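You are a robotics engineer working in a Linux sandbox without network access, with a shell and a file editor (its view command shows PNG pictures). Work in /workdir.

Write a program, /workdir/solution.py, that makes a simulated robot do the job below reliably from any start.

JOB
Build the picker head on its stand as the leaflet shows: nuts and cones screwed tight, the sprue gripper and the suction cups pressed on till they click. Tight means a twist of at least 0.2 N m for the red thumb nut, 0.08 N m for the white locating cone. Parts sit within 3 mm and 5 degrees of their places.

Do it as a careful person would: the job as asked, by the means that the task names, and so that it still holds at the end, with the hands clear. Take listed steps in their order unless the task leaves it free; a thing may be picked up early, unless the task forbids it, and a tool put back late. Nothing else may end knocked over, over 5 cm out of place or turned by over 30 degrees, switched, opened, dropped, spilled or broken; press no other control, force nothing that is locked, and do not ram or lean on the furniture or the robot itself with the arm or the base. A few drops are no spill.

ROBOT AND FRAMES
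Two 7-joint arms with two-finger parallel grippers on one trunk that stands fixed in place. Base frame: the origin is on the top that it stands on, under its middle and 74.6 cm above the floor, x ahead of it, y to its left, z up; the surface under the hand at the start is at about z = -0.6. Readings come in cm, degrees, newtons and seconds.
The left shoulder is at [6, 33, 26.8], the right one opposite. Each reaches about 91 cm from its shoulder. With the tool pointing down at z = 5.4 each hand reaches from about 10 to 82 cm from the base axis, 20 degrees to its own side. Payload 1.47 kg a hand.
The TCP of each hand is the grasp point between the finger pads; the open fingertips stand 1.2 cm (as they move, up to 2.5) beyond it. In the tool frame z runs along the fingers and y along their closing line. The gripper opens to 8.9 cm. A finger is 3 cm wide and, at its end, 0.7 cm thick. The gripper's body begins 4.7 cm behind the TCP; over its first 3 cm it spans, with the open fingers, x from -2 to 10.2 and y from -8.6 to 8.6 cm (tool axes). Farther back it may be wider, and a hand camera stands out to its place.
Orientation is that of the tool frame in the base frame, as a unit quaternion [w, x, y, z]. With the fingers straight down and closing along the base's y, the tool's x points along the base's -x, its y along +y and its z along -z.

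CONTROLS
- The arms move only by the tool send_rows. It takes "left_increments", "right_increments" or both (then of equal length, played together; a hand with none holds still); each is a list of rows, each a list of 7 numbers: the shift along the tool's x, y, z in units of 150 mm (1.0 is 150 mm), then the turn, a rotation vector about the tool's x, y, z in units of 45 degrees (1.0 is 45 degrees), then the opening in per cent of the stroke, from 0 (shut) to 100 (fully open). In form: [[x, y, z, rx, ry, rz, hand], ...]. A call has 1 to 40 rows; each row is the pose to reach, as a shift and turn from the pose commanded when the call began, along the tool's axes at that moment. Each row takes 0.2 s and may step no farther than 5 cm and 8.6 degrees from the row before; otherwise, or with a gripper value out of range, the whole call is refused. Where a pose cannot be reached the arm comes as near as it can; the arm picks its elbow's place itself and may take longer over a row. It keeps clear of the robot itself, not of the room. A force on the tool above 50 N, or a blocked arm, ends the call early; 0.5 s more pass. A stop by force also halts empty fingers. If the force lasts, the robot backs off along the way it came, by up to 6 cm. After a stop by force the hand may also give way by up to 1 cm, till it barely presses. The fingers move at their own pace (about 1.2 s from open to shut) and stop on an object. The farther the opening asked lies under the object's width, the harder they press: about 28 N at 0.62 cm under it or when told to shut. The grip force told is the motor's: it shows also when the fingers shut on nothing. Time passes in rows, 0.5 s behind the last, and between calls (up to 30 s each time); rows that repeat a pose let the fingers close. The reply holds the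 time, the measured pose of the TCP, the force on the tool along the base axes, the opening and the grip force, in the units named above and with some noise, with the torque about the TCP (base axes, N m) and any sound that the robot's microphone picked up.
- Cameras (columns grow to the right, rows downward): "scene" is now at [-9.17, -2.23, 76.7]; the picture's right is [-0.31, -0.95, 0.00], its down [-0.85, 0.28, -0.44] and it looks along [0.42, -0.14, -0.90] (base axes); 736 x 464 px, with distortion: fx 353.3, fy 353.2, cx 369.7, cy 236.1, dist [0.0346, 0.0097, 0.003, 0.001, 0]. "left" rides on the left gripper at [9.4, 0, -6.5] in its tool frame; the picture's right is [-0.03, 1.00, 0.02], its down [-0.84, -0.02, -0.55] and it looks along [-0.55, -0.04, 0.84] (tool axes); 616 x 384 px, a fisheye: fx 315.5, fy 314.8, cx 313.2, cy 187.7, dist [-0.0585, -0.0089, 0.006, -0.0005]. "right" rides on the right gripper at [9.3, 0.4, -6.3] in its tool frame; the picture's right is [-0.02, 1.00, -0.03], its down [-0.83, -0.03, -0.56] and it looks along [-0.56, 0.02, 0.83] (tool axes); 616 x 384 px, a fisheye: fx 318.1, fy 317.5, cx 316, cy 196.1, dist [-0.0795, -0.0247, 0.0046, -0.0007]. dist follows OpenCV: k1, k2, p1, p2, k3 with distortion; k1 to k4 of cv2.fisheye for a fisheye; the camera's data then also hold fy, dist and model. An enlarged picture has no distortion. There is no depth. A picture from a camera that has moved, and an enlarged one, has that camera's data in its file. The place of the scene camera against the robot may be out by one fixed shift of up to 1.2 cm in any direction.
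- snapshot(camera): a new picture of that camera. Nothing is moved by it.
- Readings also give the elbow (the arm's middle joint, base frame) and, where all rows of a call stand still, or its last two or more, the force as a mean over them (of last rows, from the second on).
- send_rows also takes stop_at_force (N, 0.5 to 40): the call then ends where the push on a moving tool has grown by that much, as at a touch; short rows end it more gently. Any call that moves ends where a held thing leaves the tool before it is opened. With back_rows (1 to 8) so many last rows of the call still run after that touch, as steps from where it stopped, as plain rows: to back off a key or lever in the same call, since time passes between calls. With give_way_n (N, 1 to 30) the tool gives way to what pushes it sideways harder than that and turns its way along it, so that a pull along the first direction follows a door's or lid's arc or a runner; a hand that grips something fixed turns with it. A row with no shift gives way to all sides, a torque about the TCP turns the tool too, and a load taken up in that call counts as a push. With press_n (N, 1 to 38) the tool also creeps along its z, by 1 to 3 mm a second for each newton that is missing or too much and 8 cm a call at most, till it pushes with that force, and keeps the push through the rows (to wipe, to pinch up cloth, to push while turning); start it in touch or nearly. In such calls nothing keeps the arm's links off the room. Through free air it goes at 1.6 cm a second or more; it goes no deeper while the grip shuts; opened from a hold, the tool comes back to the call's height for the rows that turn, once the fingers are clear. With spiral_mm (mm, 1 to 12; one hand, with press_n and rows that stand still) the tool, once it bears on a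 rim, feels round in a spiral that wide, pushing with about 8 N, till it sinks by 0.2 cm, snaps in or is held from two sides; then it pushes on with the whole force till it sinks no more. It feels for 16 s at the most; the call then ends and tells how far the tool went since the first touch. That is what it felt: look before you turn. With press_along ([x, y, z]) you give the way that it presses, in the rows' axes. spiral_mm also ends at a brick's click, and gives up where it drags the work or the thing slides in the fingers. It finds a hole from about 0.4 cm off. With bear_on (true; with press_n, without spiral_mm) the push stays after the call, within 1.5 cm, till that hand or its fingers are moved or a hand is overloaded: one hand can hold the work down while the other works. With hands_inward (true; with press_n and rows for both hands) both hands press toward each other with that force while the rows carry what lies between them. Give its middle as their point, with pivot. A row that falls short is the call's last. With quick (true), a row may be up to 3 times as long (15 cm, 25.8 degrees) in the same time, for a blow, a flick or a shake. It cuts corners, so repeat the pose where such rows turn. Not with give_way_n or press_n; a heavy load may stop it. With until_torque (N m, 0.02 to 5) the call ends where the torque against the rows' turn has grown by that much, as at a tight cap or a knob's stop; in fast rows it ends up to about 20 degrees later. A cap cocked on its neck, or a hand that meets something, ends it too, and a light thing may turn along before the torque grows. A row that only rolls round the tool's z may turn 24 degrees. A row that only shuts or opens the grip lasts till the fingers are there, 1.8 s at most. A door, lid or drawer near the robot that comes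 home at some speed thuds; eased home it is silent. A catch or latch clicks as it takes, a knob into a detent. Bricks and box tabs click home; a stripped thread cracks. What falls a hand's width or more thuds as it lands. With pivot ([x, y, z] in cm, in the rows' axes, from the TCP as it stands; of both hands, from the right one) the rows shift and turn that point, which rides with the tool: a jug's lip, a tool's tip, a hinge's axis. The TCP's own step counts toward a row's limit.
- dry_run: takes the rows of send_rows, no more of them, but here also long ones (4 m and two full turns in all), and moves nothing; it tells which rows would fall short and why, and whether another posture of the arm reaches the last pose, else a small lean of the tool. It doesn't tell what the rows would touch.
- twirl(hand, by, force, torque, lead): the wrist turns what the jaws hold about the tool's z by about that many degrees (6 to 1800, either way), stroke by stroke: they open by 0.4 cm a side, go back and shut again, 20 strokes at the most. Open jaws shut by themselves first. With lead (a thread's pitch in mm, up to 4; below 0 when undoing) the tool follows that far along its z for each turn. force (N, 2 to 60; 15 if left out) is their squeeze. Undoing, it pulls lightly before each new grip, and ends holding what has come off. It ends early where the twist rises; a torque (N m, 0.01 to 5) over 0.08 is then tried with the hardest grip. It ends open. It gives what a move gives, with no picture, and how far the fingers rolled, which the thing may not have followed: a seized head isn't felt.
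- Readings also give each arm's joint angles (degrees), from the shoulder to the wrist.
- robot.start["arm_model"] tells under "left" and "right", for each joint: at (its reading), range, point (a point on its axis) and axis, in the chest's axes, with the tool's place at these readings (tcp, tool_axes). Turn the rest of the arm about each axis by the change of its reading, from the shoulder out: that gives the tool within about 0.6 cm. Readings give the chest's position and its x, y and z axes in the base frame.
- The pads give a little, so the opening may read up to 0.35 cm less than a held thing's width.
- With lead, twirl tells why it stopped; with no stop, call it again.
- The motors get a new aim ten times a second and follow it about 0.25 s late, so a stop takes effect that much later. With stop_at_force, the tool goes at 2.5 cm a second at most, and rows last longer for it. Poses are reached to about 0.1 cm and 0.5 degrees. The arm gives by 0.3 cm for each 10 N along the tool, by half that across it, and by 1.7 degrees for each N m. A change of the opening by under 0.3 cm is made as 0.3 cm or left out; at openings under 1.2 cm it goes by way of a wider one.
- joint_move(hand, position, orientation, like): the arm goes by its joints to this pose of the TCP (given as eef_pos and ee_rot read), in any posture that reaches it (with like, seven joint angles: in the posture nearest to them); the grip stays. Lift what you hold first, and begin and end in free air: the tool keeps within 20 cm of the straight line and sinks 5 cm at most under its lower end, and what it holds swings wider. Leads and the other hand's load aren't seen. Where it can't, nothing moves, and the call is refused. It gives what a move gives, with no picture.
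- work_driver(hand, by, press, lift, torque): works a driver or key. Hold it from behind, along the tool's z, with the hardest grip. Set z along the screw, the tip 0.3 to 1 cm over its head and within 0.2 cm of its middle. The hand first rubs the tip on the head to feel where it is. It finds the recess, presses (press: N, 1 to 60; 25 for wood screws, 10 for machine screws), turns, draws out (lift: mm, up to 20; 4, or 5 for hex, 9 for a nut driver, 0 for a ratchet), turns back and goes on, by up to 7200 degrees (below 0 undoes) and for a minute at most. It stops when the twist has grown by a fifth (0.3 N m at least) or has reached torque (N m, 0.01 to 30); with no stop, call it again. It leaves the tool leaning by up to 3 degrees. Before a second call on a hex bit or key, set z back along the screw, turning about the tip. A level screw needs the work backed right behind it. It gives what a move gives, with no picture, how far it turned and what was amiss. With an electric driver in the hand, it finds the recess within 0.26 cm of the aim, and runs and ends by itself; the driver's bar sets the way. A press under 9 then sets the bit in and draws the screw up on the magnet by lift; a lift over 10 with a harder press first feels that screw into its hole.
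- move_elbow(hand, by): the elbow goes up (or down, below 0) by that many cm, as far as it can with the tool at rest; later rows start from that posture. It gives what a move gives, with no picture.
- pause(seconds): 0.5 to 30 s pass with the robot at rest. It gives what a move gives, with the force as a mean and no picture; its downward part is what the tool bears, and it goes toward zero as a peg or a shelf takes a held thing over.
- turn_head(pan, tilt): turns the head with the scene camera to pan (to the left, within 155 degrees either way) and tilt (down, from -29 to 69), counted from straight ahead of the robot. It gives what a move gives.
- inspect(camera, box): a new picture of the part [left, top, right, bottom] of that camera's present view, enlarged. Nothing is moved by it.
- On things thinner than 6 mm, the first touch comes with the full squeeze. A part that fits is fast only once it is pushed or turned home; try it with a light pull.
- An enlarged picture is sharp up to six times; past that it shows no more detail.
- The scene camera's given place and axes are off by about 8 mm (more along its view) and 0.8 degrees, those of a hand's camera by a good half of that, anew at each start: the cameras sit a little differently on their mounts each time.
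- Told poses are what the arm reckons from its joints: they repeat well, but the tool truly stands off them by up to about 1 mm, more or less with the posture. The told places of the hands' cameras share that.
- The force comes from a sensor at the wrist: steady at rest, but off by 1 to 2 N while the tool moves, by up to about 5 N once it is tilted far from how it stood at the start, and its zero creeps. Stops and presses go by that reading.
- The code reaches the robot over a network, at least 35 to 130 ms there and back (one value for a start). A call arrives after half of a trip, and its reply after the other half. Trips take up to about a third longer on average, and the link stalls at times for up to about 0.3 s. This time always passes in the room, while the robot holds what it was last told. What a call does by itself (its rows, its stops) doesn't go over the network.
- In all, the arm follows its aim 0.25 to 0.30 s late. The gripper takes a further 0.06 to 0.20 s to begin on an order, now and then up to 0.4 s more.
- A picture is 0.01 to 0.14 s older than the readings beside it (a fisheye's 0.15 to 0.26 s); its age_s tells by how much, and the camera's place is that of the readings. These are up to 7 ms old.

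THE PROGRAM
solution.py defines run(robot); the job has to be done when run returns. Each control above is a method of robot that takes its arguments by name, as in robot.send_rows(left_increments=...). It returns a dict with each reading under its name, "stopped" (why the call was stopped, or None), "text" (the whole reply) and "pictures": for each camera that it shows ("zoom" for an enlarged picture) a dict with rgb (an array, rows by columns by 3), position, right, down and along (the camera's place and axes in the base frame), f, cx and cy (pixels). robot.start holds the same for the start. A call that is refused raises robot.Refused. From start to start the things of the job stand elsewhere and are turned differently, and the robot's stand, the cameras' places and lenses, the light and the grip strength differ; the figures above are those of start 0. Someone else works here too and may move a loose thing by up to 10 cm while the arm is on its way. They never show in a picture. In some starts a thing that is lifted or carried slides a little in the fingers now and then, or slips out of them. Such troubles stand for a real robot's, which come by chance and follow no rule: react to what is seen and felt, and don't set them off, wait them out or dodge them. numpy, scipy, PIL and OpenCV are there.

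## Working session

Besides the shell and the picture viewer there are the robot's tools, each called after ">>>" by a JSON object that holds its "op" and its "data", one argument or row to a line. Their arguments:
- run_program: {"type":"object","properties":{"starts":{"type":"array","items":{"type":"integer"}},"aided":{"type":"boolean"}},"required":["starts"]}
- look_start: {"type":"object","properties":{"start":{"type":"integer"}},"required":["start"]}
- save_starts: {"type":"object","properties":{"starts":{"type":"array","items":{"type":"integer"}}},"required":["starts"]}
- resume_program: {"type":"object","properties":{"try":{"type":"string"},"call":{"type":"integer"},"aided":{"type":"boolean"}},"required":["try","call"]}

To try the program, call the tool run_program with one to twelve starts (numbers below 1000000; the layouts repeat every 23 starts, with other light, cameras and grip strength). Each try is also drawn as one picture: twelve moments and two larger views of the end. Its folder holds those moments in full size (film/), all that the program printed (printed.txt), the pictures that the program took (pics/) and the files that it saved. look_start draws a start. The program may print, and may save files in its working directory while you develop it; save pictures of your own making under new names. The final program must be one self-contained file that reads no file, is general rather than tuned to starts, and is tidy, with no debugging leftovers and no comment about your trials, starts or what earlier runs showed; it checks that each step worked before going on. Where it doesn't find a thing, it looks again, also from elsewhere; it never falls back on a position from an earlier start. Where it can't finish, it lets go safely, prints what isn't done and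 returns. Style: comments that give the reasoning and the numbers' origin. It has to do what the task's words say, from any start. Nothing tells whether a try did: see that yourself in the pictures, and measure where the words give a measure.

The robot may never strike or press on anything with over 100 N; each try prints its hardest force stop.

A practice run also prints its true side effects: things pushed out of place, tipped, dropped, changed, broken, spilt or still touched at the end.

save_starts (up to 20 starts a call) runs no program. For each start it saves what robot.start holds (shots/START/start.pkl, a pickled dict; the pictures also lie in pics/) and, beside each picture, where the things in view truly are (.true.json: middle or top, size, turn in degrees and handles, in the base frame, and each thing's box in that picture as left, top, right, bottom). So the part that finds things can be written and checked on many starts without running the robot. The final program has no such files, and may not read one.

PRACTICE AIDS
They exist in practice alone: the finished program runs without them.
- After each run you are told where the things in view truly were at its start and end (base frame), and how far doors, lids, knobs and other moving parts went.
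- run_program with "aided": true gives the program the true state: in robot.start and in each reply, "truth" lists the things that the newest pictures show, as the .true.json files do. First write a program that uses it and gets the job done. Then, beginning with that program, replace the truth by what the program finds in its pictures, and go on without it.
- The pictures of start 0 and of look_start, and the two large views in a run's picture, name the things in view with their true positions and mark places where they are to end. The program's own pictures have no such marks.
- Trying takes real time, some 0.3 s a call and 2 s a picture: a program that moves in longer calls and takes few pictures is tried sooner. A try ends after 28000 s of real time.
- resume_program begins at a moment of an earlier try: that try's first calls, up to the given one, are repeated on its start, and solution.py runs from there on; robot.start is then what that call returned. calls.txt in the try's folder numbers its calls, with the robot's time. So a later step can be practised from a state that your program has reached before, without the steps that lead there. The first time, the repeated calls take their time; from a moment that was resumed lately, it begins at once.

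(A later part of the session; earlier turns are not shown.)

```bash
cd /workdir && cat src/e_finding.py src/f_room.py
```

```text
# ---------------------------------------------------------- finding things

class Chart:
    """A grid over the bench on which pictures are laid, as if seen from straight above."""

    def __init__(self, views, low, high, cell, known=()):
        self.views, self.cell = views, cell
        self.places = lattice(*(np.arange(a, b, cell) for a, b in zip(low[:2], high[:2])), [0])[:, :, 0]
        self.masks = [view.uncovered(known) for view in views]
        self.free = np.ones(self.places.shape[:2], bool)      # not taken up by a known thing
        self.on_bench = self.free.copy()
        self.layers = {}

    def layer(self, colour, level):
        """For each view, how much each place shows of a colour and how well it is seen."""
        for view, mask in zip(self.views, self.masks):
            pixels = view.project(self.places + level * Z)
            steepness = unit(view.pose.p - self.places - level * Z)[..., 2]
            yield sample(view.colours[colour], pixels), sample(mask, pixels) * steepness ** 4

    def mean(self, colour, level):
        key = colour, round(2 * level) / 2
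        if key not in self.layers:
            shown, seen = np.swapaxes(list(self.layer(*key)), 0, 1)
            self.layers[key] = (shown * seen).sum(0) / (seen.sum(0) + 1e-3)
        return self.layers[key] * self.free

    def hidden(self, level, share=0.01):
        """The places at a level through which under this share of the pictures show the bench."""
        shown, seen = np.swapaxes(list(self.layer("bench", level)), 0, 1)
        seen = seen > 0.01
        return ((seen & (shown > 0.3)).sum(0) < share * seen.sum(0)) & self.free & self.on_bench

    def cross_out(self, body, margin):
        """Leave out the places that a body takes up, at any height."""
        near = norm((self.places - body.middle)[..., :2], axis=-1) < body.radius + margin
        heights = body.skin(max(body.radius / 8, 0.4))[:, 2]
        for z in np.linspace(heights.min(), heights.max(), 5):
            self.free[near] &= body.distance(self.places[near] + z * Z, margin + 0.1) > margin

    def match(self, body, image, level, yaws):
        """Where a layer best fills a body's section at a level and leaves its rim empty.
        The body is given at x = y = 0. Gives the merit, at most 1, and the body at that place."""
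        steps = np.arange(0, body.radius + norm(body.middle[:2]) + 1.5, self.cell)
        patch = lattice(*[np.r_[-steps[:0:-1], steps]] * 2, [level])[:, :, 0]
        gap = replace(body, shape=Shape(body.shape.solids[:1])).distance(patch, 9)
        inside, rim = gap < 0.05, (gap > 0.3) & (gap < 0.9 + body.radius / 12)
        kernel = (inside / inside.sum() - rim / rim.sum()).astype(np.float32)
        image, found = image.astype(np.float32), []
        for yaw in yaws:
            spin = cv2.getRotationMatrix2D((len(steps) - 1,) * 2, float(yaw), 1)
            merit = cv2.filter2D(image, -1, cv2.warpAffine(kernel, spin, kernel.shape),
                                 borderType=cv2.BORDER_CONSTANT) * self.on_bench
            found.append((merit.max(), yaw, merit.argmax()))
        merit, yaw, index = max(found)
        return merit, body.at(Pose(turn(Z, yaw), self.places.reshape(-1, 3)[index]) @ body.pose)


def find_bench(views):
    """The bench top as a thin slab whose x points to its far edge."""
    chart = Chart(views, (-60, -120), (110, 120), 1.0)
    shown = ndimage.binary_opening(chart.mean("bench", 0) > 0.8, iterations=2)
    labels, _ = ndimage.label(ndimage.binary_closing(shown, iterations=2))
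    large = (labels > 0) & (np.bincount(labels.ravel())[labels] > 120)
    middle, (size_x, size_y), yaw = cv2.minAreaRect(chart.places[large][:, :2].astype(np.float32))
    if size_x > size_y:
        size_x, size_y, yaw = size_y, size_x, yaw + 90
    return fixed(Box(size_x, size_y, -1, 0), pose=Pose(turn(Z, wrap(2 * yaw) / 2), (*middle, 0)))


def inset(bench, points):
    """How far inside the bench's outline points lie."""
    return (bench.shape.half - abs(bench.pose.local(points)))[..., :2].min(-1)


def bench_chart(views, bench, cell, known):
    corners = bench.skin(200)
    chart = Chart(views, corners.min(0) - 2, corners.max(0) + 2, cell, [*MAST, *known])
    chart.on_bench = inset(bench, chart.places) > 1.5
    for foot in ARM_FEET:
        chart.free &= norm(chart.places - foot.pose.p, axis=-1) > 7
    return chart


def find_leaflet(views, bench, level):
    chart = bench_chart(views, bench, 1.0, [])
    merit, leaflet = chart.match(Body(LEAFLET_SHAPE, Pose(p=level * Z)), chart.hidden(level),
                                 level + 0.1, range(0, 180, 2))
    if merit < 0.35:
        return None
    guesses = [replace(leaflet.spun(yaw), scale=scale)
               for yaw in spaced(-4.5, 4.5, 1.5) for scale in spaced(0.92, 1.08, 0.02)]
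    views = [view.only("bench") for view in views]
    leaflet = search_body(views, guesses, 4.5, 0.5)
    return fit_body(views, leaflet, [1, 1, 0.01, 0.01, 0.01, 2], reach=0.8)[0]


def find_stand(views, bench, known):
    """The stand's rough place: the one dark square of its size."""
    chart = bench_chart(views, bench, 0.5, [*ARM_FEET, *known])
    merit, stand = chart.match(Body(STAND, Pose(p=4 * Z)), chart.mean("dark", 3.5), 3.5, range(0, 90, 5))
    if merit < 0.25:
        return None
    guesses = [stand.spun(quarter + yaw) for quarter in (0, 90) for yaw in range(-15, 16, 3)]
    return search_body(views, guesses, 2, 0.4)


def sight_stand(view, stand, quarters):
    """The stand as one close picture shows it: its place, and its outline on the edges there."""
    fits = []
    for quarter in quarters:
        guesses = [replace(stand.spun(quarter + yaw), scale=stand.scale * factor)
                   for yaw in spaced(-3, 3, 1.5) for factor in spaced(0.88, 1.12, 0.03)]
        body = search_body([view], guesses, 1.8, 0.2)
        fits.append(fit_body([view], body, [1, 1, 1, 1.5, 1.5, 2], reach=0.3))
    body, share = max(fits, key=lambda fit: fit[1])
    return (body, Outline(view, body, view.own_bodies).match(3)) if share > 0.35 else (stand, None)


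def adjust_cameras(outlines, stand, cameras, top=None):
    """Fit the stand's place and size and the cameras' seats to all outlines at once. Each
    picture may have been taken 0.5 mm off its told place. `top` is the plate's felt height."""
    def unpack(x):
        pose = Pose(turn(Z, heading(stand.pose.R[:, 0]) + x[3]), start + x[:3])
        fixes = [Pose().nudged(step) for step in x[5:17].reshape(2, 6)]
        return Body(STAND, pose, 1 + x[4]), fixes, x[17:].reshape(-1, 3)

    def misses(x):
        body, fixes, slips = unpack(x)
        return np.concatenate([
            o.misses(body, (o.view.told @ fixes[cameras.index(o.view.camera)]).shifted(slip))
            for o, slip in zip(outlines, slips)])

    start = np.array([*stand.pose.p[:2], stand.pose.p[2] if top is None else top])
    spread = np.r_[2, 2, 1 if top is None else 0.02, 3, 0.1, [0.5] * 12, [0.05] * 3 * len(outlines)]
    x, weights = np.zeros(len(spread)), np.concatenate([o.weights for o in outlines]) / 10
    for tolerance in (100, 30, 10, 3, 1.5, 1):
        x = robust_fit(misses, weights * tolerance ** 2, x, spread, tolerance)
    stand, fixes, _ = unpack(x)
    for camera, fix in zip(cameras, fixes):
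        camera.fix = fix
    return stand


def resting_parts(kind, scale, level):
    """A part in each of its resting poses, with its grip point over x = y = 0."""
    for R in kind.rests:
        part = Part(kind.shape, Pose(R), scale, kind)
        yield part.shifted(-part.grip_point).resting_on(level)


def match_part(chart, part):
    yaws = [0] if part.spins_freely else range(0, 180, 3) if part.kind is RAIL else range(0, 360, 10)
    level = part.grip_point[2]
    return chart.match(part, chart.mean(part.kind.colour, level), level, yaws)


def fit_resting(views, part, span, others):
    """A resting part's exact place and the share of its outline seen, from a rough place."""
    step = max(0.1, 1.2 / max(view.pixels_per_cm(part.middle) for view in views))
    swing = np.degrees(0.7 / part.radius)
    yaws = [0] if part.spins_freely else spaced(-swing, swing, swing / 3)
    fits = []
    for end in (0, 180) if 45 < part.lean < 135 and part.kind is not RAIL else (0,):
        about = part.point(part.shape.solids[0].middle)
        guesses = [part.at(part.pose.turned(turn(Z, end + yaw), about)) for yaw in yaws]
        body = search_body(views, guesses, span, step, others)
        spread = [0.3, 0.3, 0.02, 0.05, 0.05, 0.01 if part.spins_freely else 4]
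        fits.append(fit_body(views, body, spread, others, reach=2 * step))
    return max(fits, key=lambda fit: fit[1])


def best_views(views, body, others, count=3):
    """The views that show the most of a body, and from nearest."""
    def worth(view):
        points = body.skin(1.5)
        seen = view.shows(view.project(points)) & in_sight(points, view.pose.p, others)
        return seen.mean() * view.pixels_per_cm(body.middle) * sample(
            view.unhidden, view.project(points)[None]).mean()

    return sorted(views, key=worth)[-count:]


def pick_out(chart, kind, scale, level, others):
    """How sure the most likely part of a kind on a chart is, by colour and edges, and that part."""
    matches = [match_part(chart, part) for part in resting_parts(kind, scale, level)]
    best, found = max(merit for merit, _ in matches), [(0, None)]
    for rest, (merit, part) in enumerate(matches):
        if merit > max(0.7 * best, 0.15):
            part, share = fit_resting(best_views(chart.views, part, others), part, 0.8, others)
            # Where the pictures leave it open, a part more likely lies in its steadiest way.
            found.append((merit / 2 + share - 0.1 * (rest > 0), part))
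    return max(found, key=lambda pair: pair[0])


class Clutter:
    """Whatever else stands on the bench: the space that few pictures see through."""

    def __init__(self, chart, level):
        footprint = ndimage.binary_opening(chart.hidden(level, 0.4), np.ones((2, 2)))
        heights = np.cumprod([chart.hidden(level + z, 0.2) for z in range(1, 10)], 0).sum(0)
        heights = ndimage.maximum_filter(heights * footprint, 5)
        # What is 9 cm high may have a top too thin to show, like an aerial.
        heights = footprint * np.where(heights < 9, heights + 2, TALLEST_THING - 7)
        filled = heights[..., None] > np.arange(TALLEST_THING)
        self.field = ndimage.distance_transform_edt(~np.pad(filled, 12)).astype(np.float32) - 0.5
        self.corner = chart.places[0, 0] + level * Z - 12
        self.middle, self.radius = self.corner, np.inf

    def distance(self, points, within):
        cells = np.moveaxis(points - self.corner, -1, 0)
        return np.minimum(ndimage.map_coordinates(self.field, cells, order=1, cval=within), within)
# ---------------------------------------------------------------- the room

AMPLE = 2.0                  # a gap beyond this is as good as any
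SELF_GAP = 0.5               # what the robot itself keeps between its links


class Room:
    """What is known of the robot's surroundings. The bench stands in a corner, with a wall
    along its far edge and one along its right end."""

    def __init__(self, bench):
        self.bench = bench
        self.level = TALLEST_THING            # until the bench has been looked over
        self.stand = self.leaflet = self.rack = self.clutter = None
        self.loose, self.built = [], []

    @property
    def scale(self):
        return self.stand.scale

    def fixtures(self):
        foot = self.stand and replace(self.stand, shape=STAND_FOOT)
        return [body for body in (self.stand, foot, self.rack, self.leaflet, *self.built) if body]

    def bodies(self, but=()):
        return [b for b in (*self.fixtures(), *self.loose, *MAST, *ARM_FEET) if b not in but]

    def obstacles(self, but=()):
        """Each obstacle with the margin that its uncertain place calls for."""
        margins = {self.leaflet: 1.0, self.rack: 0.15, MAST[0]: SELF_GAP, MAST[1]: SELF_GAP}
        return [*((body, margins.get(body, 0)) for body in self.bodies(but)),
                *[(self.clutter, 0.5)] * bool(self.clutter)]

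    def seat(self, kind, place):
        """A part as it is to sit."""
        return Part(kind.shape, Pose(self.stand.pose.R, self.stand.point(place)), self.scale, kind)

    def floor_gap(self, balls):
        """Well past the bench's edge nothing has been looked at, so the hand stays high there."""
        floor = np.where(inset(self.bench, balls[:, :3]) < -12, TALLEST_THING - 5, self.level)
        return (balls[:, 2] - balls[:, 3] - floor).min()

    def gap(self, balls, obstacles):
        points, radii = balls[:, :3], balls[:, 3]
        local, half = self.bench.pose.local(points), self.bench.shape.half
        least = np.minimum(half[0] - local[:, 0], half[1] + local[:, 1]) - 3
        middle = points.mean(0)
        size = norm(points - middle, axis=1).max()
        for body, margin in obstacles:
            within = radii.max() + margin + AMPLE
            if norm(body.middle - middle) < body.radius + size + within:
                least = np.minimum(least, body.distance(points, within) - margin)
        return min((least - radii).min(), AMPLE)

    def map_fixtures(self, views):
        """The leaflet and the other things that are no parts. Until the stand is measured, the
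        parts count as clutter, and the bench as level with the robot's feet."""
        self.leaflet = find_leaflet(views, self.bench, self.level) or self.leaflet
        chart = bench_chart(views, self.bench, 1.0, self.fixtures() + self.loose)
        for body in self.bodies():
            chart.cross_out(body, 2)
        self.clutter = Clutter(chart, self.level)

    def map_parts(self, views, doubted):
        """Find the rack and the loose parts, large ones first: a small pattern also fits on a
        piece of a large thing. `doubted` are places where close looks found nothing."""
        self.rack, self.loose = None, []
        chart = bench_chart(views, self.bench, 0.25, self.fixtures())
        if self.leaflet:
            chart.cross_out(self.leaflet, 1)
        rack = Body(RACK_SHAPE, Pose(p=self.level * Z), self.scale)
        merit, rack = chart.match(rack, chart.mean("pale", rack.middle[2]), rack.middle[2],
                                  range(0, 180, 3))
        if merit > 0.6:
            near = best_views(views, rack, self.bodies())
            rack = search_body(near, [rack.spun(yaw) for yaw in spaced(-3, 3, 1)], 0.8, 0.2)
            self.rack = fit_body(near, rack, [0.3, 0.3, 0.01, 0.01, 0.01, 2], reach=0.3)[0]
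            chart.cross_out(self.rack, 0.8)
        for kind in (RAIL, SPRUE, CONE, STEM, NUT, CUP):
            found, wanted, free = [], self.lacking(kind), chart.free.copy()
            # Glare or a bystander may have a part's colour, so the unsure ones get rivals.
            while sum(sureness > 0.9 for sureness, _ in found) < wanted > len(found) - 3:
                sureness, part = pick_out(chart, kind, self.scale, self.level, self.bodies())
                if not part:
                    break
                doubts = sum(level_distance(part.middle, place) < 2 for place in doubted)
                found.append((sureness - 0.2 * doubts, part))
                chart.cross_out(part, 0.6)
            chart.free = free
            for sureness, part in heapq.nlargest(wanted, found, key=lambda pair: pair[0]):
                if sureness > 0.5:
                    self.loose.append(part)
                    chart.cross_out(part, 0.6)

    def lacking(self, kind):
        return len(kind.seats) - sum(part.kind is kind for part in self.built + self.loose)

    def free_spots(self, arms, near):
        """Roomy places on the bench, best first: near a point and in easy reach of both arms."""
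        half = self.bench.shape.half - 7
        spots = self.bench.pose(lattice(*(spaced(-h, h, 2) for h in half[:2]), [0]).reshape(-1, 3))
        spots[:, 2] = self.level + 1
        space = np.min([body.distance(spots, 11) - margin for body, margin in self.obstacles()], 0)
        space = np.minimum(space, level_distance(spots, self.stand.middle) - 11)
        cost = np.maximum(10 - space, 0) + level_distance(spots, near) / 15
        cost += np.maximum(15 - inset(self.bench, spots), 0) / 2
        for arm in arms:
            cost += np.maximum(abs(level_distance(spots, arm.shoulder) - 43) - 16, 0) / 2
        cost += np.maximum(14 - spots[:, 0], 0)         # beside and behind the mast it is cramped
        found = []
        for k in np.argsort(cost):
            if len(found) < 14 and space[k] > 4 and all(norm(spots[k] - s) > 5 for s in found):
                found.append(spots[k])
        return [spot - Z for spot in found]
```

```bash
cd /workdir && cat src/g_planner.py
```

```text
# ---------------------------------------------------------------- planning

HOVER = 7.0                  # the hand comes in a straight line from this far
LEVERS = np.radians([55, 55, 20, 40, 25, 25, 11])      # cm that the hand goes per degree of a joint


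def ball_gap(some, others):
    return (cdist(some[:, :3], others[:, :3]) - some[:, 3:] - others[:, 3]).min()


def shortest_way(places, is_clear):
    """The stops from place 0 to place 1, or None. A leg is checked only when it is needed."""
    lengths, queue, reached = cdist(places, places), [(0, 0, [0])], set()
    while queue:
        _, gone, way = heapq.heappop(queue)
        if way[-1] in reached or (len(way) > 1 and not is_clear(*way[-2:])):
            continue
        if way[-1] == 1:
            return way[1:]
        reached.add(way[-1])
        for k in {1, *np.argsort(lengths[way[-1]])[:28].tolist()} - reached:
            so_far = gone + lengths[way[-1], k] + 5
            heapq.heappush(queue, (so_far + lengths[k, 1], so_far, [*way, k]))
    return None


def levelling(held, pitch):
    """How a held part would lean if let go at a pitch of the tool, and the pitch that spares it
    the tipping."""
    part = held.moved(Pose(pointing_down(0, pitch)))
    tipping = turn_onto(part.upward, Z)
    return angle_between(tipping @ part.pose.axis, Z), pitch + turn_vector(tipping)[1]


def fall_of(held, width, pitch):
    """Leaning pads can't bring every part all the way down: how far it has to be let fall."""
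    tool = Pose(pointing_down(0, pitch))
    hand = np.vstack(hand_balls(round(width, 1)))
    return max(held.moved(tool).bottom + 0.05 - (tool(hand[:, :3])[:, 2] - hand[:, 3]).min(), 0)


def ways_to_set_down(held, width):
    """Lean, pitch and fall, the most upright first. Past these pitches the hand meets the bench."""
    ways = {(round(lean), round(pitch, 1))
            for lean, pitch in (levelling(held, pitch) for pitch in (0, -36, 36, 66))}
    for lean, pitch in sorted(ways, key=lambda way: (way[0], abs(way[1]))):
        if -38 < pitch < 68 and (fall := fall_of(held, width, pitch)) < 1.3:
            yield lean, pitch, fall


def closings(part):
    """The tool's yaws at which level fingers close squarely on a part, and its width there."""
    if part.spins_freely:
        return [(yaw, part.size[1]) for yaw in range(0, 360, 15)]
    axes = [Z, np.cross(part.pose.axis, Z), part.pose.axis] if part.kind.is_round else part.pose.R.T
    return [(heading(axis) + side, size) for axis, size in zip(axes, part.size)
            if abs(axis[2]) < 0.7 and size < FULL_OPENING - 1 for side in (-90, 90)]


@dataclass(frozen=True)
class Grip:
    """A way to take a part."""
    yaw: float
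    pitch: float = 0
    aside: float = 0             # the fingers' level shift along their pads, from the grip point

    def closing(self, part):
        if part.spins_freely:
            return self.yaw, part.size[1]
        return min(closings(part), key=lambda closing: abs(wrap(closing[0] - self.yaw)))

    def serves_to_mount(self, part):
        return (not self.pitch and abs(self.aside) < (3 if part.kind is RAIL else 0.95)
                and self.closing(part)[1] == part.size[1])

    def pose(self, part):
        """The grip point comes to the middle of the level line across the 3.1 cm pads. Leaning
        pads reach it with a corner, which goes deeper, but stays 2.2 mm over the bench."""
        yaw, width = self.closing(part)
        depth = part.grip_point[2] - part.bottom - (0.22 if self.pitch else 0.3)
        if part.lean < 45:
            usual = part.scale * (part.kind.grip_z - part.kind.tip_z)
            depth = min(depth, usual + 0.7 * bool(self.pitch))
        sine, cosine = abs(np.sin(np.radians(self.pitch))), np.cos(np.radians(self.pitch))
        from_corner = min(depth / max(sine, 1e-6), 3.1) / 2
        R = pointing_down(yaw, self.pitch)
        in_tool = [np.sign(self.pitch) * (from_corner - 1.55),
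                   (part.grip_point - part.middle) @ R[:, 1],
                   fingertip(width) - (depth - from_corner * sine) / cosine]
        return Pose(R, part.grip_point - R @ in_tool + self.aside * toward(yaw))


@dataclass
class Reach:
    """A hand's pose at its work, with the straight way there."""
    arm: Arm
    pose: Pose
    back: np.ndarray             # from the pose to where the straight way begins
    opening: float
    cost: float = 0

    @property
    def hover(self):
        return self.pose.shifted(self.back)


class Planner:
    def __init__(self, room, arms):
        self.room, self.arms = room, arms
        self.shunned = []        # reaches that went badly
        self.random = np.random.default_rng(0)

    @contextmanager
    def trying(self, reach):
        """A reach that ends in trouble costs more from then on, so that another gets its turn."""
        try:
            yield
        except Trouble:
            self.shunned.append(reach)
            raise

    def other(self, arm):
        return self.arms[arm is self.arms[0]]

    def hand(self, pose, opening):
        return [np.c_[pose(group[:, :3]), group[:, 3]] for group in hand_balls(round(opening, 1))]

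    def whole_arm(self, arm, joints):
        fingers, palm = self.hand(arm.forward(joints)[0], FULL_OPENING)
        return np.vstack([*arm.balls(joints), fingers[::15], palm[::7]])

    def gaps(self, arm, pose, joints, opening, obstacles, load=None, other=None):
        """The gaps left over the bench, about the fingers, the hand, the arm and the load, and
        between the links. Without `other`, only the other arm's column counts: the rest can yield."""
        fingers, palm = self.hand(pose, opening)
        carried = balls(load.moved(pose).skin(0.6) if load else np.empty((0, 3)), 0)
        yield self.room.floor_gap(np.vstack([fingers, palm, carried]))
        yield self.room.gap(fingers, obstacles)
        yield self.room.gap(palm, obstacles)
        column, upper, fore, wrist = arm.balls(joints)
        links = np.vstack([upper, fore, wrist]) + [0, 0, 0, 0.5]
        yield min(self.room.gap(links, obstacles), self.room.floor_gap(wrist))
        if load:
            yield self.room.gap(carried, obstacles)
        hand = np.vstack([fingers[::3], palm, carried[::3]])
        other = column * [1, -1, 1, 1.1] if other is None else other
        yield min(ball_gap(hand, np.vstack([column, upper, fore, other])) - SELF_GAP,
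                  ball_gap(wrist, np.vstack([column, upper])) - SELF_GAP,
                  ball_gap(links, other) - SELF_GAP, AMPLE)

    def price(self, reach, obstacles):
        """Add what narrow gaps and a cramped arm cost; infinite if the reach can't be made."""
        arm, worst, postures = reach.arm, 0, []
        for share in (0, 1, 0.25, 0.6):
            pose, cost = reach.pose.shifted(share * reach.back), 0
            postures.append(arm.posture(pose))
            if postures[-1] is None or np.ptp(postures, 0).max() > 220:
                return np.inf
            for k, gap in enumerate(self.gaps(arm, pose, postures[-1], reach.opening, obstacles)):
                if gap < 0:
                    return np.inf
                if k:            # to come near the bench is a reach's purpose
                    cost += 1 / (gap + 0.3) - 1 / (AMPLE + 0.3)
            worst = max(worst, cost)
        to_limits = abs(postures[0][:, None] - arm.limits).min()
        again = sum(4 if norm(turn_vector(old.pose.R.T @ reach.pose.R)) < 25 else 1
                    for old in self.shunned if old.arm is arm and norm(old.pose.p - reach.pose.p) < 4)
        return reach.cost + worst + max(25 - to_limits, 0) / 15 + again

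    @staticmethod
    def cheapest(options, price):
        """The option (a reach, then its details) of least price, or None. A price is never
        under the reach's own cost, so the search can end early."""
        best, least = None, np.inf
        for option in sorted(options, key=lambda option: option[0].cost):
            if option[0].cost + 0.15 >= least:
                break
            cost = price(*option)
            if cost < least:
                best, least = (replace(option[0], cost=cost), *option[1:]), cost
        return best

    def picking(self, part, arms, suits):
        """The best reach and grip for a part, among the grips that suit, or None."""
        obstacles = self.room.obstacles([part])
        # The shapes have no holes: what a part overlaps already is what it stands in or on.
        skin = part.skin(0.4)
        gaps = {body: body.distance(skin, 0.4).min() for body in self.room.bodies([part])}
        bodies = [body for body, gap in gaps.items() if gap > -0.2]
        most = 7.4 if part.kind is RAIL else 1.2       # farther aside, the pads would miss it

        def options(grips):
            for grip in filter(suits, grips):
                pose, width = grip.pose(part), grip.closing(part)[1]
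                backs = (Z, -pose.axis) if grip.pitch else (Z,)
                for arm, slack, back in itertools.product(arms, (1.4, 0.6), backs):
                    cost = (abs(grip.pitch) / 40 + 2.6 * (grip.aside / most) ** 2 + 2 * (width > 3.5)
                            + 0.6 * (slack < 1) + 0.2 * (back is not Z)
                            + abs(level_distance(pose.p, arm.shoulder) - 40) / 60)
                    yield Reach(arm, pose, HOVER * back, width + slack, cost), grip

        def price(reach, grip):
            cost = self.price(reach, obstacles)
            if cost == np.inf:
                return cost
            way_out = np.vstack([skin + share * reach.back for share in (0.2, 0.45, 0.7, 1)])
            if any(body.distance(way_out, 0.4).min() < gaps[body] - 0.1 for body in bodies):
                return np.inf
            seen = in_sight(part.skin(1.0), reach.hover(reach.arm.mount.p), bodies)
            return cost + 4 * (1 - seen.mean())

        yaws, asides = [yaw for yaw, _ in closings(part)], most * np.array([0, 0.3, -0.3, 0.7, -0.7])
        usual = itertools.product(yaws, (0, 15, -15, 27, -27, -35, 40, 52, 62), asides)
        # In a tight corner, the few grips that fit may lie between the usual ones.
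        odd = self.random.uniform([0, -37, -most], [360, 55, most], (50 * len(yaws), 3))
        odd[::2, 1] = 0
        return (self.cheapest(options(itertools.starmap(Grip, usual)), price)
                or self.cheapest(options(itertools.starmap(Grip, odd)), price))

    def mounting(self, arms, seat):
        """The best reach from above to a seat, such that what the hand holds fits there, or None."""
        options = []
        for arm, (yaw, width), slack in itertools.product(arms, closings(seat), (1.0, 0.6)):
            pose = Grip(yaw, 0, arm.load.grip_point[0] if arm.load else 0).pose(seat)
            if Grip(yaw).serves_to_mount(seat):
                # The camera sees most of the stand when it hangs over the stand's middle.
                cost = (level_distance(pose(arm.mount.p), self.room.stand.middle) / 10
                        + 0.6 * (slack < 1) + 2 * (level_distance(arm.pose.p, pose.p) > 10))
                options.append((Reach(arm, pose, (seat.kind.entry + HOVER) * Z, width + slack, cost),))
        obstacles = self.room.obstacles()
        best = self.cheapest(options, lambda reach: self.price(reach, obstacles))
        return best and best[0]

    def can_twirl(self, reach):
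        """A twirl may roll the hand all the way round; it minds the robot, but not the room."""
        obstacles = self.room.obstacles([*MAST, *ARM_FEET])
        return all(self.room.gap(self.hand(reach.pose @ Pose(turn(Z, roll)), reach.opening)[1],
                                 obstacles) > 0 for roll in range(0, 360, 10))

    def direct(self, seat):
        """The part, reach and grip that best fill a seat in one go, or None."""
        plans = []
        for arm in self.arms:
            mounting = self.mounting([arm], seat)
            for part in self.room.loose:
                if mounting and part.kind is seat.kind and part.lean < 10:
                    best = self.picking(part, [arm], lambda grip: grip.serves_to_mount(part))
                    if best:
                        plans.append((best[0].cost + mounting.cost, part, *best))
        return min(plans, key=lambda plan: plan[0])[1:] if plans else None

    def will_be_shut_in(self, part):
        """The rails overhang the plate: would a part be hard to take when its turn comes?"""
        if level_distance(part.middle, self.room.stand.middle) > 17 or part.kind is RAIL:
            return False
        later, step = copy.copy(self.room), KINDS.index(part.kind)
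        later.built = [later.seat(kind, place) for kind in KINDS[:step + 1] for place in kind.seats]
        later.loose = [other for other in later.loose if other.kind in KINDS[step:]]
        best = Planner(later, self.arms).picking(part, self.arms, lambda grip: True)
        return not best or best[0].cost > 4

    def putting(self, arm, held, width, near, but=()):
        """The best reach that sets a held part on the bench, as near to upright as can be, or None."""
        obstacles, spots = self.room.obstacles(but), self.room.free_spots(self.arms, near)

        def price(reach):
            carried = balls(held.moved(reach.pose).skin(1.0), 1.5)
            return self.price(reach, obstacles) if self.room.gap(carried, obstacles) > 0 else np.inf

        for _, pitch, fall in ways_to_set_down(held, width):
            options = []
            for (rank, spot), yaw in itertools.product(enumerate(spots), range(0, 360, 30)):
                part = held.moved(Pose(pointing_down(yaw, pitch)))
                pose = Pose(pointing_down(yaw, pitch), spot - [*part.middle[:2], part.bottom - fall])
                for slant in range(1 + (abs(pitch) > 10)):
                    back, cost = HOVER * unit(Z - slant * pose.axis), rank / 4 + 0.1 * slant
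                    options.append((Reach(arm, pose, back, width + 1.4, cost),))
            best = self.cheapest(options, price)
            if best:
                return best[0]
        return None

    def moving(self, part):
        """The reach and the grip by which to take a part to a roomy spot, nearer to upright if
        that can be done, or None. Only a squat part lands safely from a short fall."""
        def held(grip):
            return part.moved(grip.pose(part).inverse()), grip.closing(part)[1]

        def suits(grip):
            return grip not in failed and any(lean < most_lean and (not fall or part.kind in (NUT, CUP))
                                              for lean, _, fall in ways_to_set_down(*held(grip)))

        for most_lean in (max(part.lean - 45, 10), 190):
            failed = []
            while len(failed) < 6 and (best := self.picking(part, self.arms, suits)):
                reach, grip = best
                put = self.putting(reach.arm, *held(grip), part.middle, [part])
                if put and held(grip)[0].moved(put.pose).lean < most_lean:
                    return best
                failed.append(grip)
        return None

    def route(self, arm, goal):
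        """Postures through which an arm gets to another with room to spare, or None. They are
        sought among raised and drawn-in forms of both ends, then among blends of those."""
        obstacles, rest = self.room.obstacles(), self.other(arm)
        other = self.whole_arm(rest, rest.joints)

        def gaps(joints):
            return np.array([*self.gaps(arm, arm.forward(joints)[0], joints, arm.opening, obstacles,
                                        arm.load, other)])

        def is_free(joints):
            """Only near an end may a gap be under 1 cm, and hardly narrower than it is there."""
            needed = [at_end - 0.12 for end, at_end in ends if norm((joints - end) * LEVERS) < 8]
            found = gaps(joints)
            return all(found > np.min([*needed, np.ones_like(found)], 0))

        @lru_cache(maxsize=None)
        def is_clear(a, b):
            count = norm((stops[a] - stops[b]) * LEVERS) // 1.5
            shares = np.arange(1, count + 1) * 0.618 % 1        # well spread from the first on
            return all(is_free(stops[a] + share * (stops[b] - stops[a])) for share in shares)

        stops = [arm.joints, goal]
        ends = [(end, gaps(end)) for end in stops]
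        if ends[1][1].min() < -0.05:
            return None
        # A twirl leaves the elbow swung out; the shoulder alone lifts the hand from any posture.
        more = [arm.joints - lift * arm.senses * (np.arange(7) == 1) for lift in (12, 25)]
        for end in (arm.pose, arm.forward(goal)[0]):
            bearing = heading(end.p - arm.shoulder)
            yaws = heading(end.R[:, 1]) + 90 - bearing, 90, -90
            more += [arm.posture(end.shifted(rise * Z)) for rise in (5, 12, 24)]
            more += [arm.posture(arm.perch(bearing, reach, height, yaw)) for yaw in yaws
                     for reach, height in ((32, 22), (21, 42), (36, 42))]
        for _ in range(3):
            stops += [joints for joints in more if joints is not None and is_free(joints)]
            way = shortest_way(np.array(stops) * LEVERS, is_clear)
            if way:
                return [stops[k] for k in way]
            a, b = self.random.choice(stops, (2, 100))
            more = a + self.random.random((100, 1)) * (b - a) + self.random.normal(0, 15, a.shape)
            more = np.clip(more * (np.arange(7) != 2), *arm.limits.T)
        return None

    def parkings(self, arm, work):
        """Postures in which an arm leaves room for the other's balls, the best first."""
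        obstacles, found = self.room.obstacles(), []
        for bearing, reach, yaw in itertools.product(range(-150, 61, 15), (26, 40), (0, 90, -90)):
            pose = arm.perch(arm.inward * bearing, reach, 40, yaw)
            joints = arm.posture(pose)
            if joints is not None and min(self.gaps(arm, pose, joints, arm.opening, obstacles)) > 1.5:
                gap = ball_gap(self.whole_arm(arm, joints)[8:], work)
                if gap > SELF_GAP:
                    # Drawn in, an arm leans its elbow back over the work.
                    cost = abs(bearing + 75) / 60 + abs(yaw) / 300 - reach / 20
                    found.append((cost - min(gap, 7), joints))
        return [joints for _, joints in sorted(found, key=lambda pair: pair[0])]
```

```bash
cd /workdir && cat src/h_job.py
```

```text
# ----------------------------------------------------------------- the job

class Hands:
    """The robot's moves and looks, kept clear of the room."""

    def __init__(self, robot):
        self.link = Link(robot)
        self.arms = [Arm(self.link, name) for name in ("left", "right")]
        self.head = Camera()
        self.room = self.planner = None

    def view(self, picture, camera):
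        bodies, links = [], []
        for arm in self.arms:
            own = arm.camera is camera
            bodies += [Body(finger_shape(arm.width), arm.pose), *[Body(PALM, arm.pose)] * (not own)]
            links += arm.balls(arm.joints)[:2 if own else 4]
        return View(picture, camera, bodies, np.vstack(links))

    def look(self, arm, point=None, radius=None):
        """A picture lags by up to 0.26 s, so the arm rests first."""
        self.link("pause", seconds=0.5)
        return self.view(arm.picture(point, radius), arm.camera)

    def find_walls(self):
        """Before anything else moves, the head looks along the bench."""
        views = []
        for pan in (-55, 55, 0):
            self.link("turn_head", pan=pan, tilt=60)
            self.link("pause", seconds=0.5)
            views.append(self.view(self.link("snapshot", camera="scene")["pictures"]["scene"], self.head))
        self.head.learn_colours(views)
        self.room = Room(find_bench(views))
        self.planner = Planner(self.room, self.arms)

    def take_route(self, arm, joints):
        if abs(joints - arm.joints).max() < 8 and norm(arm.forward(joints)[0].p - arm.pose.p) < 0.3:
            return True
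        route = self.planner.route(arm, joints)
        for stop in route or ():
            arm.swing(stop)
        return bool(route)

    def park(self, arm, work):
        return any(self.take_route(arm, joints) for joints in self.planner.parkings(arm, work)[:3])

    def travel(self, arm, pose, then=()):
        """To a pose; the other arm first makes room for it and for the poses that follow."""
        planner, other = self.planner, self.planner.other(arm)
        postures = [arm.posture(p) for p in (pose, *then)]
        if any(joints is None for joints in postures):
            raise Trouble(f"the {arm.name} arm can't reach there", look_again=False)
        work = np.vstack([planner.whole_arm(arm, joints) for joints in postures])
        if ball_gap(planner.whole_arm(other, other.joints)[8:], work) > 6:
            if self.take_route(arm, postures[0]):
                return
        if not (self.park(other, work) and self.take_route(arm, postures[0])):
            # A hand close to the other arm's shoulder keeps that from turning.
            self.park(arm, planner.whole_arm(other, other.joints))
            self.park(other, work)
            if not self.take_route(arm, postures[0]):
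                raise Trouble(f"there is no clear way for the {arm.name} arm", look_again=False)

    def go_to_any(self, arm, poses):
        """To the first of these poses that leaves ample room; tells whether there was one."""
        obstacles = self.room.obstacles()
        for pose in poses:
            joints = arm.posture(pose)
            if joints is not None and min(
                    self.planner.gaps(arm, pose, joints, arm.opening, obstacles)) >= AMPLE:
                try:
                    self.travel(arm, pose)
                    return True
                except Trouble:
                    return False
        return False

    def survey(self, round_):
        """Pictures of the whole bench from 46 cm up, from other places in each round."""
        views = []
        for arm in sorted(self.arms, key=lambda arm: -abs(arm.pose.p[1])):
            arm.set_opening(FULL_OPENING)
        for arm in sorted(self.arms, key=lambda arm: abs(arm.pose.p[1])):
            own, shift = [], (0, 17, -15)[round_ % 3]
            stations = [(70, 28), (30, 38), (-15, 33), (-70, 28)]
            if arm.joints[0] < 0:
                stations.reverse()
            for bearing, reach in stations:
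                poses = []
                for nearer, yaw in itertools.product((0, 6, 12), np.roll([-90, 90], round_)):
                    # A pitch of 30 degrees points the camera straight down.
                    eye = arm.perch(arm.inward * (bearing + shift), reach - nearer, 46, arm.inward * yaw)
                    poses.append(eye @ Pose(turn(Y, 30)) @ Pose(p=-arm.mount.p))
                if self.go_to_any(arm, poses):
                    own.append(self.look(arm))
            own = own or [self.look(arm)]
            if arm.camera.white is None:
                arm.camera.learn_colours(own)
            views += own
        return views

    def approach(self, reach):
        """To the beginning of a reach's straight way, if the robot agrees to the rest."""
        arm = reach.arm
        self.travel(arm, reach.hover, [reach.pose])
        if not arm.can_follow([reach.pose]):
            raise Trouble(f"the {arm.name} arm would come too near itself", look_again=False)

    def back_off(self, arm, back):
        arm.slide(arm.pose.shifted(0.3 * back), 0.7)
        arm.glide(arm.pose.shifted(0.7 * back))

    def rise(self, reach):
        self.back_off(reach.arm, (reach.hover.p[2] - reach.arm.pose.p[2]) * Z)


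class Job(Hands):
    def __init__(self, robot):
        super().__init__(robot)
        self.doubted = []        # where parts seemed to lie but did not
        self.surveys = 0
        self.map_is_stale = False

    # Getting to know the bench.

    def prepare(self):
        self.find_walls()
        room, views = self.room, []
        for arm in self.arms:
            arm.slide(arm.pose.shifted((TALLEST_THING + 10 - arm.pose.p[2]) * Z))
        while not room.stand:
            if self.surveys == 3:
                raise Trouble("the stand is nowhere to be seen")
            views += self.survey(self.surveys)
            self.surveys += 1
            room.leaflet = find_leaflet(views, room.bench, 0)
            room.stand = find_stand(views, room.bench, room.fixtures())
        room.level = 0
        room.map_fixtures(views)
        views += self.calibrate()
        room.leaflet = find_leaflet(views, room.bench, room.level) or room.leaflet
        self.update_map(views)

    def calibrate(self):
        """Measure the stand and both hand cameras together, from pictures all round it. Pictures
        leave open how far along the tool a camera sits; a touch on the plate settles that."""
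        room, outlines, wide = self.room, [], []
        cameras = [arm.camera for arm in self.arms]
        for arm in sorted(self.arms, key=lambda arm: norm(arm.pose.p - room.stand.middle)):
            bearing, stand = heading(room.stand.middle - arm.shoulder), room.stand
            for yaw, height, pitch in ((-140, 24, 10), (-85, 9, 0), (-20, 27, 20), (20, 12, 0),
                                       (85, 26, 20), (140, 9, 0)):
                poses = [Pose(pointing_down(bearing + 180 + yaw + spin, pitch), stand.pose.p) @ Pose(p=-(height + up) * Z)
                         for up in (0, 6, 12) for spin in (0, 20, -20, 40, -40)]
                if self.go_to_any(arm, poses):
                    view = self.look(arm, stand.middle, 10.5)
                    stand, outline = sight_stand(view, stand, [0] if outlines else [0, 90])
                    if outline:
                        outlines.append(outline)
                        room.stand = room.stand.at(Pose(stand.pose.R, room.stand.pose.p))
                    if height > 20:
                        wide.append(self.view(arm.picture(), arm.camera))
        if min(sum(o.view.camera is camera for o in outlines) for camera in cameras) < 2:
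            raise Trouble("the stand can't be made out from near")
        room.stand = adjust_cameras(outlines, room.stand, cameras)
        room.stand = adjust_cameras(outlines, room.stand, cameras, self.feel_plate())
        room.level = room.stand.pose.p[2] - room.scale * PLATE_HEIGHT
        return wide

    def feel_plate(self):
        """The plate's height, felt with the fingertips on both sides of the socket."""
        opening, obstacles = 3.6, self.room.obstacles([self.room.stand])
        over = self.room.stand.pose.p + (fingertip(opening) + 1.2) * Z
        best = self.planner.cheapest(
            [(Reach(arm, Pose(pointing_down(yaw), over), HOVER * Z, opening, norm(arm.pose.p - over) / 30),)
             for arm in self.arms for yaw in heading(self.room.stand.pose.R[:, 1]) + np.arange(0, 360, 30)],
            lambda reach: self.planner.price(reach, obstacles))
        if not best:
            raise Trouble("the stand is out of reach")
        reach, arm = best[0], best[0].arm
        arm.set_opening(opening)
        self.approach(reach)
        arm.slide(reach.pose, 0.5, stop_at_force=4)
        touched = arm.slide(reach.pose.shifted(-2.4 * Z), 0.15, stop_at_force=3)["stopped"]
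        top = arm.pose.p[2] - fingertip(arm.width)
        self.back_off(arm, reach.back + Z)
        return top if touched else None

    def update_map(self, views=()):
        """Find the loose parts; while some are lacking, look again from other places."""
        room, views = self.room, list(views)
        for round_ in range(3):
            if round_ or not views:
                views += self.survey(self.surveys)
                self.surveys += 1
            room.map_parts(views, self.doubted)
            if not any(map(room.lacking, KINDS)):
                break
        room.map_fixtures(views)
        self.map_is_stale = False

    # Taking parts and setting them down.

    def locate(self, arm, part):
        """A close look at a loose part, which may also lie otherwise than the map has it."""
        room = self.room
        view = self.look(arm, part.middle, max(part.radius + 2, 5.5))
        others, span = room.bodies([part]), part.radius + 2.5
        chart = Chart([view], part.middle - span, part.middle + span, 0.15, others)
        by_colour = pick_out(chart, part.kind, room.scale, part.bottom, others)[1]
        seen, share = max((fit_resting([view], guess, 1.0, others)
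                           for guess in (part, by_colour) if guess), key=lambda fit: fit[1])
        if share < 0.4:
            self.doubted.append(part.middle)
            raise Trouble(f"the {part.kind.name} is not where it was")
        room.loose[room.loose.index(part)] = seen
        return seen

    def pick(self, part, reach, grip):
        arm, room, name = reach.arm, self.room, part.kind.name
        arm.set_opening(reach.opening)
        with self.planner.trying(reach):
            self.approach(reach)
            seen = self.locate(arm, part)
            exact, width = replace(reach, pose=grip.pose(seen)), grip.closing(seen)[1]
            change = norm(exact.pose.p - reach.pose.p) + 2 * norm(exact.pose.R - reach.pose.R)
            if (change > 2 or angle_between(seen.pose.axis, part.pose.axis) > 25
                    or width != grip.closing(part)[1]
                    or (change > 0.12 and self.planner.price(exact, room.obstacles([seen])) == np.inf)):
                raise Trouble(f"the {name} needs another grip", look_again=False)
            arm.glide(exact.hover)
            if arm.slide(exact.pose, 0.5, stop_at_force=4)["stopped"]:
                if norm(arm.pose.p - exact.pose.p) > 0.3:
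                    self.back_off(arm, exact.hover.p - arm.pose.p)
                    raise Trouble(f"the fingers met something on the way to the {name}")
                arm.slide(arm.pose.shifted(0.12 * Z))
            arm.set_opening(width - SQUEEZE)
            arm.stay(2)
            if not arm.is_gripping or arm.width > width + 0.4:
                arm.set_opening(reach.opening)
                self.back_off(arm, reach.back)
                raise Trouble(f"the fingers did not get the {name}")
        # The closing fingers have pushed it to their middle.
        held = seen.moved(arm.pose.inverse())
        arm.load = held.shifted(-held.middle[1] * Y)
        room.loose.remove(seen)
        self.back_off(arm, reach.back)

    def measure_load(self, arm):
        """See how the part lies in the fingers. It can only have slid along the pads and swung
        about their closing line; that is believed where it explains the picture clearly better."""
        tool = arm.pose
        part = arm.load.moved(tool)
        view = self.look(arm, part.middle, 1.15 * part.radius + 0.9)
        arm.check_grip()
        if part.kind is CUP:
            across = unit(np.cross(tool.R[:, 1], part.pose.axis))
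            axes = np.c_[across, np.cross(part.pose.axis, across), part.pose.axis]
            part = replace(part, pose=Pose(axes, part.pose.p), shape=Flattened(
                CUP_SHAPE, arm.width / (2 * part.scale * CUP_SHAPE.half[1])))
        steady, share = fit_body([view], part, [0.1, 0.05, 0.04, 0.5, 1, 0.5], axes=tool.R, reach=0.15)
        most = 24 if share > 0.55 else 100
        guesses = [part.at(part.pose.turned(turn(tool.R[:, 1], swing), part.grip_point))
                   for swing in spaced(-most, most, 8 / part.radius)]
        slid = search_body([view], guesses, 0.9, 0.08, plane=tool.R.T[::2])
        slid, slid_share = fit_body([view], slid, [0.4, 0.05, 0.4, 0.5, 6, 0.5], axes=tool.R)
        seen = slid if slid_share > share + 0.12 else steady
        arm.load = arm.load.at(tool.inverse() @ seen.pose)

    def put_down(self, arm):
        """Set the held part on a roomy spot, upright if the grip allows it."""
        room, name = self.room, arm.load.kind.name
        width = arm.opening + SQUEEZE
        reach = self.planner.putting(arm, arm.load, width, arm.pose.p)
        if not reach:
            raise Trouble(f"there is no place for the {name}", look_again=False)
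        spot = reach.pose(arm.load.middle)
        with self.planner.trying(reach):
            self.approach(reach)
            self.measure_load(arm)
            planned = np.degrees(np.arcsin(reach.pose.R[2, 0]))
            change = levelling(arm.load, planned)[1] - planned
            if abs(change) > 10:
                raise Trouble(f"the {name} has swung in the fingers", look_again=False)
            R, fall = reach.pose.R @ turn(Y, change), fall_of(arm.load, width, planned + change)
            part = arm.load.moved(Pose(R))
            pose = Pose(R, [*(spot - part.middle)[:2], room.level + fall - part.bottom])
            arm.glide(pose.shifted(reach.back))
            if not arm.slide(pose.shifted(0.8 * Z), 0.5, stop_at_force=4)["stopped"]:
                arm.slide(pose.shifted(-0.4 * Z * (not fall)), 0.12, stop_at_force=3)
            arm.check_grip()
            if arm.pose.p[2] > pose.p[2] + 1.2:
                self.back_off(arm, reach.back)
                raise Trouble(f"something lies where the {name} was to go")
        part, arm.load = arm.load.moved(arm.pose), None
        room.loose.append(part.settled(room.level))
        arm.set_opening(reach.opening)
        self.back_off(arm, reach.back)

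    def move_aside(self, part):
        """Take a part to a roomy spot and, if it lies, stand it up. Tells whether it could."""
        plan = self.planner.moving(part)
        if plan:
            self.pick(part, *plan)
            self.put_down(plan[0].arm)
        return bool(plan)

    def make_ready(self, wanted):
        """Move one of these parts to a roomy spot, or else a part that hems them in."""
        in_the_way = [part for part in self.room.loose if part not in wanted and any(
            other.distance(part.skin(1.0), 9).min() < 5 for other in wanted)]
        if not any(self.move_aside(part) for part in wanted + in_the_way):
            raise Trouble("no part that is needed can be taken")

    def clear_the_stand(self):
        shut_in = list(filter(self.planner.will_be_shut_in, self.room.loose))
        while shut_in:
            self.make_ready(shut_in)
            shut_in = [part for part in shut_in if part in self.room.loose]

    # Mounting.

    def go_over(self, seat, arms):
        """Bring the best of these hands over a seat; gives its reach."""
        reach = self.planner.mounting(arms, seat)
        if not reach:
            raise Trouble(f"the {seat.kind.name}'s seat is out of reach")
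        with self.planner.trying(reach):
            self.approach(reach)
        return reach

    def seat_as_seen(self, view, seat, others=()):
        """A seat by the stand in this very picture, which cancels the arm's error of pose."""
        room = self.room
        stand, share = fit_body([view], room.stand, [0.12, 0.12, 0.08, 0.05, 0.05, 0.2],
                                [*room.built, *others])
        return seat.moved(stand.pose @ room.stand.pose.inverse()) if share > 0.3 else seat

    def insert(self, arm, seat):
        """Bring the held part onto its seat, as far as it goes without force, and let go."""
        room, kind = self.room, seat.kind
        reach, entry = self.go_over(seat, [arm]), room.scale * kind.entry
        arm.glide(reach.pose.shifted((entry + 2.5) * Z), 1.5)
        self.measure_load(arm)
        if angle_between(arm.load.pose.axis, -Z) > 10:
            raise Trouble(f"the {kind.name} has swung in the fingers", look_again=False)
        held = arm.load.moved(arm.pose)
        target = self.seat_as_seen(self.view(arm.picture(room.stand.middle, 10), arm.camera), seat, [held])
        R = turn_onto(held.pose.axis, Z)
        if not kind.is_round:
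            R = turn(Z, wrap(2 * (heading(target.pose.R[:, 0]) - heading(R @ held.pose.R[:, 0]))) / 2) @ R
        home = arm.pose.turned(R, held.pose.p).shifted(target.pose.p - held.pose.p)
        for _ in range(2):       # the second move takes up what the first fell short
            arm.slide(home.shifted((entry + 0.4) * Z), 0.5, stop_at_force=4)
        with self.planner.trying(reach):
            for spiral in (0, 2, 4):
                if spiral:
                    arm.stay(2, press_n=6, spiral_mm=spiral)
                else:
                    arm.slide(home.shifted(-0.1 * Z), 0.2, stop_at_force=4)
                arm.check_grip()
                if arm.pose.p[2] - home.p[2] < room.scale * SLIDES_TO[kind]:
                    break
            else:
                self.rise(reach)
                raise Trouble(f"the {kind.name} does not go onto its seat", look_again=False)
        arm.load = None
        arm.set_opening(reach.opening)
        self.rise(reach)

    def screw_tight(self, reach, part):
        """Twirl a nut or a cone that stands on its thread. Tells whether the twist was reached."""
        arm, (torque, lead) = reach.arm, TIGHT[part.kind]
        if not self.planner.can_twirl(reach):
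            raise Trouble(f"there is no room to turn the {part.kind.name}")
        arm.set_opening(reach.opening)
        pose = Grip(heading(reach.pose.R[:, 1]) - 90).pose(part).shifted(0.1 * Z)
        for _ in range(2):
            arm.check_arrival(arm.slide(pose, 0.5, stop_at_force=5), pose)
        for _ in range(6):       # a call ends after a minute; the nut takes five turns
            stopped = self.link("twirl", hand=arm.name, by=1800, force=15, torque=torque,
                                lead=lead)["stopped"] or ""
            if stopped:
                break
        arm.set_opening(reach.opening)
        self.rise(reach)
        slipped_at = re.search(r"about ([\d.]+) N m", stopped)
        return float(slipped_at[1]) > 0.8 * torque if slipped_at else "rose to the torque" in stopped

    def press_home(self, reach, part):
        """Press on a part's top with the shut fingers, harder each time, until it clicks.
        In a grip it would slide from about 22 N on."""
        arm, clicks = reach.arm, self.link.clicks
        arm.set_opening(0)
        pose = Pose(reach.pose.R, part.point(2 * part.shape.half[2] * Z) + fingertip(0) * Z)
        if not arm.slide(pose.shifted(0.7 * Z), 0.5, stop_at_force=4)["stopped"]:
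            arm.slide(pose.shifted(-0.4 * Z), 0.2, stop_at_force=4)
        for force in (14, 26, 38):
            if self.link.clicks == clicks and arm.pose.p[2] > pose.p[2] - 1.2:
                arm.stay(7, press_n=force)
        self.rise(reach)

    def inspect_seat(self, arm, seat):
        """The part as it stands on a seat and its height over it; None twice if there is none."""
        room = self.room
        arm.set_opening(6)
        view = self.look(arm, (room.stand.middle + seat.middle) / 2, 10)
        seat = self.seat_as_seen(view, seat, [seat])
        if seat.kind is not RAIL:
            view = self.view(arm.picture(seat.middle + Z, seat.radius + 1.5), arm.camera)
        others = room.fixtures()
        guesses = [seat.shifted(up * Z) for up in spaced(0, seat.kind.entry, 0.15)]
        part = search_body([view], guesses, 0.05, 0.05, others)
        part, share = fit_body([view], part, [0.03, 0.03, 0.3, 0.7, 0.7, 0.5], others, reach=0.12)
        if share < 0.35:
            return None, None
        return part, part.pose.p[2] - seat.pose.p[2]

    def recover(self, trouble):
        """Note what a mishap may have changed, and lift a hand that is left close to something."""
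        print(f"Trying again: {trouble}.")
        self.map_is_stale |= trouble.look_again
        for arm in self.arms:
            hand = np.vstack(self.planner.hand(arm.pose, arm.opening))
            height = self.room.floor_gap(hand)
            if height < 3 or (height < 12 and self.room.gap(hand, self.room.obstacles()) < 0.5):
                arm.slide(arm.pose.shifted(5 * Z), 0.5, stop_at_force=10)

    def fill(self, seat):
        """Put a part on a seat and fasten it. Each round does the one thing that is next by what
        has been seen, so that the work goes on from wherever a mishap has left it."""
        kind, clicks = seat.kind, self.link.clicks
        visited = tight = False
        for _ in range(20):
            try:
                for arm in self.arms:
                    if arm.load:
                        self.put_down(arm)
                if not visited:
                    if self.map_is_stale:
                        self.update_map()
                    if not self.room.built:
                        self.clear_the_stand()
                    plan = self.planner.direct(seat)
                    if not plan:
                        self.make_ready([part for part in self.room.loose if part.kind is kind])
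                        continue
                    self.pick(*plan)
                    visited, clicks = True, self.link.clicks
                    self.insert(plan[1].arm, seat)
                reach = self.go_over(seat, self.arms)
                part, height = self.inspect_seat(reach.arm, seat)
                fast = tight if kind in TIGHT else self.link.clicks > clicks or kind not in CLICKING
                if not part:
                    visited = False
                    self.map_is_stale |= self.room.lacking(kind) > 0
                elif fast and height < 0.28:
                    return
                elif height < self.room.scale * SLIDES_TO[kind] + 0.25 and kind in TIGHT:
                    tight = self.screw_tight(reach, part)
                elif height < self.room.scale * SLIDES_TO[kind] + 0.25 and kind in CLICKING:
                    self.press_home(reach, part)
                else:            # it has caught on its way down, and is taken up anew
                    self.room.loose.append(part)
                    visited = False
            except Trouble as trouble:
                self.recover(trouble)
        raise Trouble(f"no {kind.name} could be mounted")

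    def build(self):
        self.prepare()
        for kind in KINDS:
            for place in kind.seats:
                seat = self.room.seat(kind, place)
                self.fill(seat)
                self.room.built.append(seat)

    def withdraw(self):
        for arm in self.arms:
            if arm.pose.p[2] < 25:
                self.go_to_any(arm, [arm.pose.shifted(up * Z) for up in (12, 6)])


def run(robot):
    job = Job(robot)
    try:
        job.build()
        print("The picker head is built.")
    except Trouble as trouble:
        print(f"Not finished: {trouble}.")
    job.withdraw()
```

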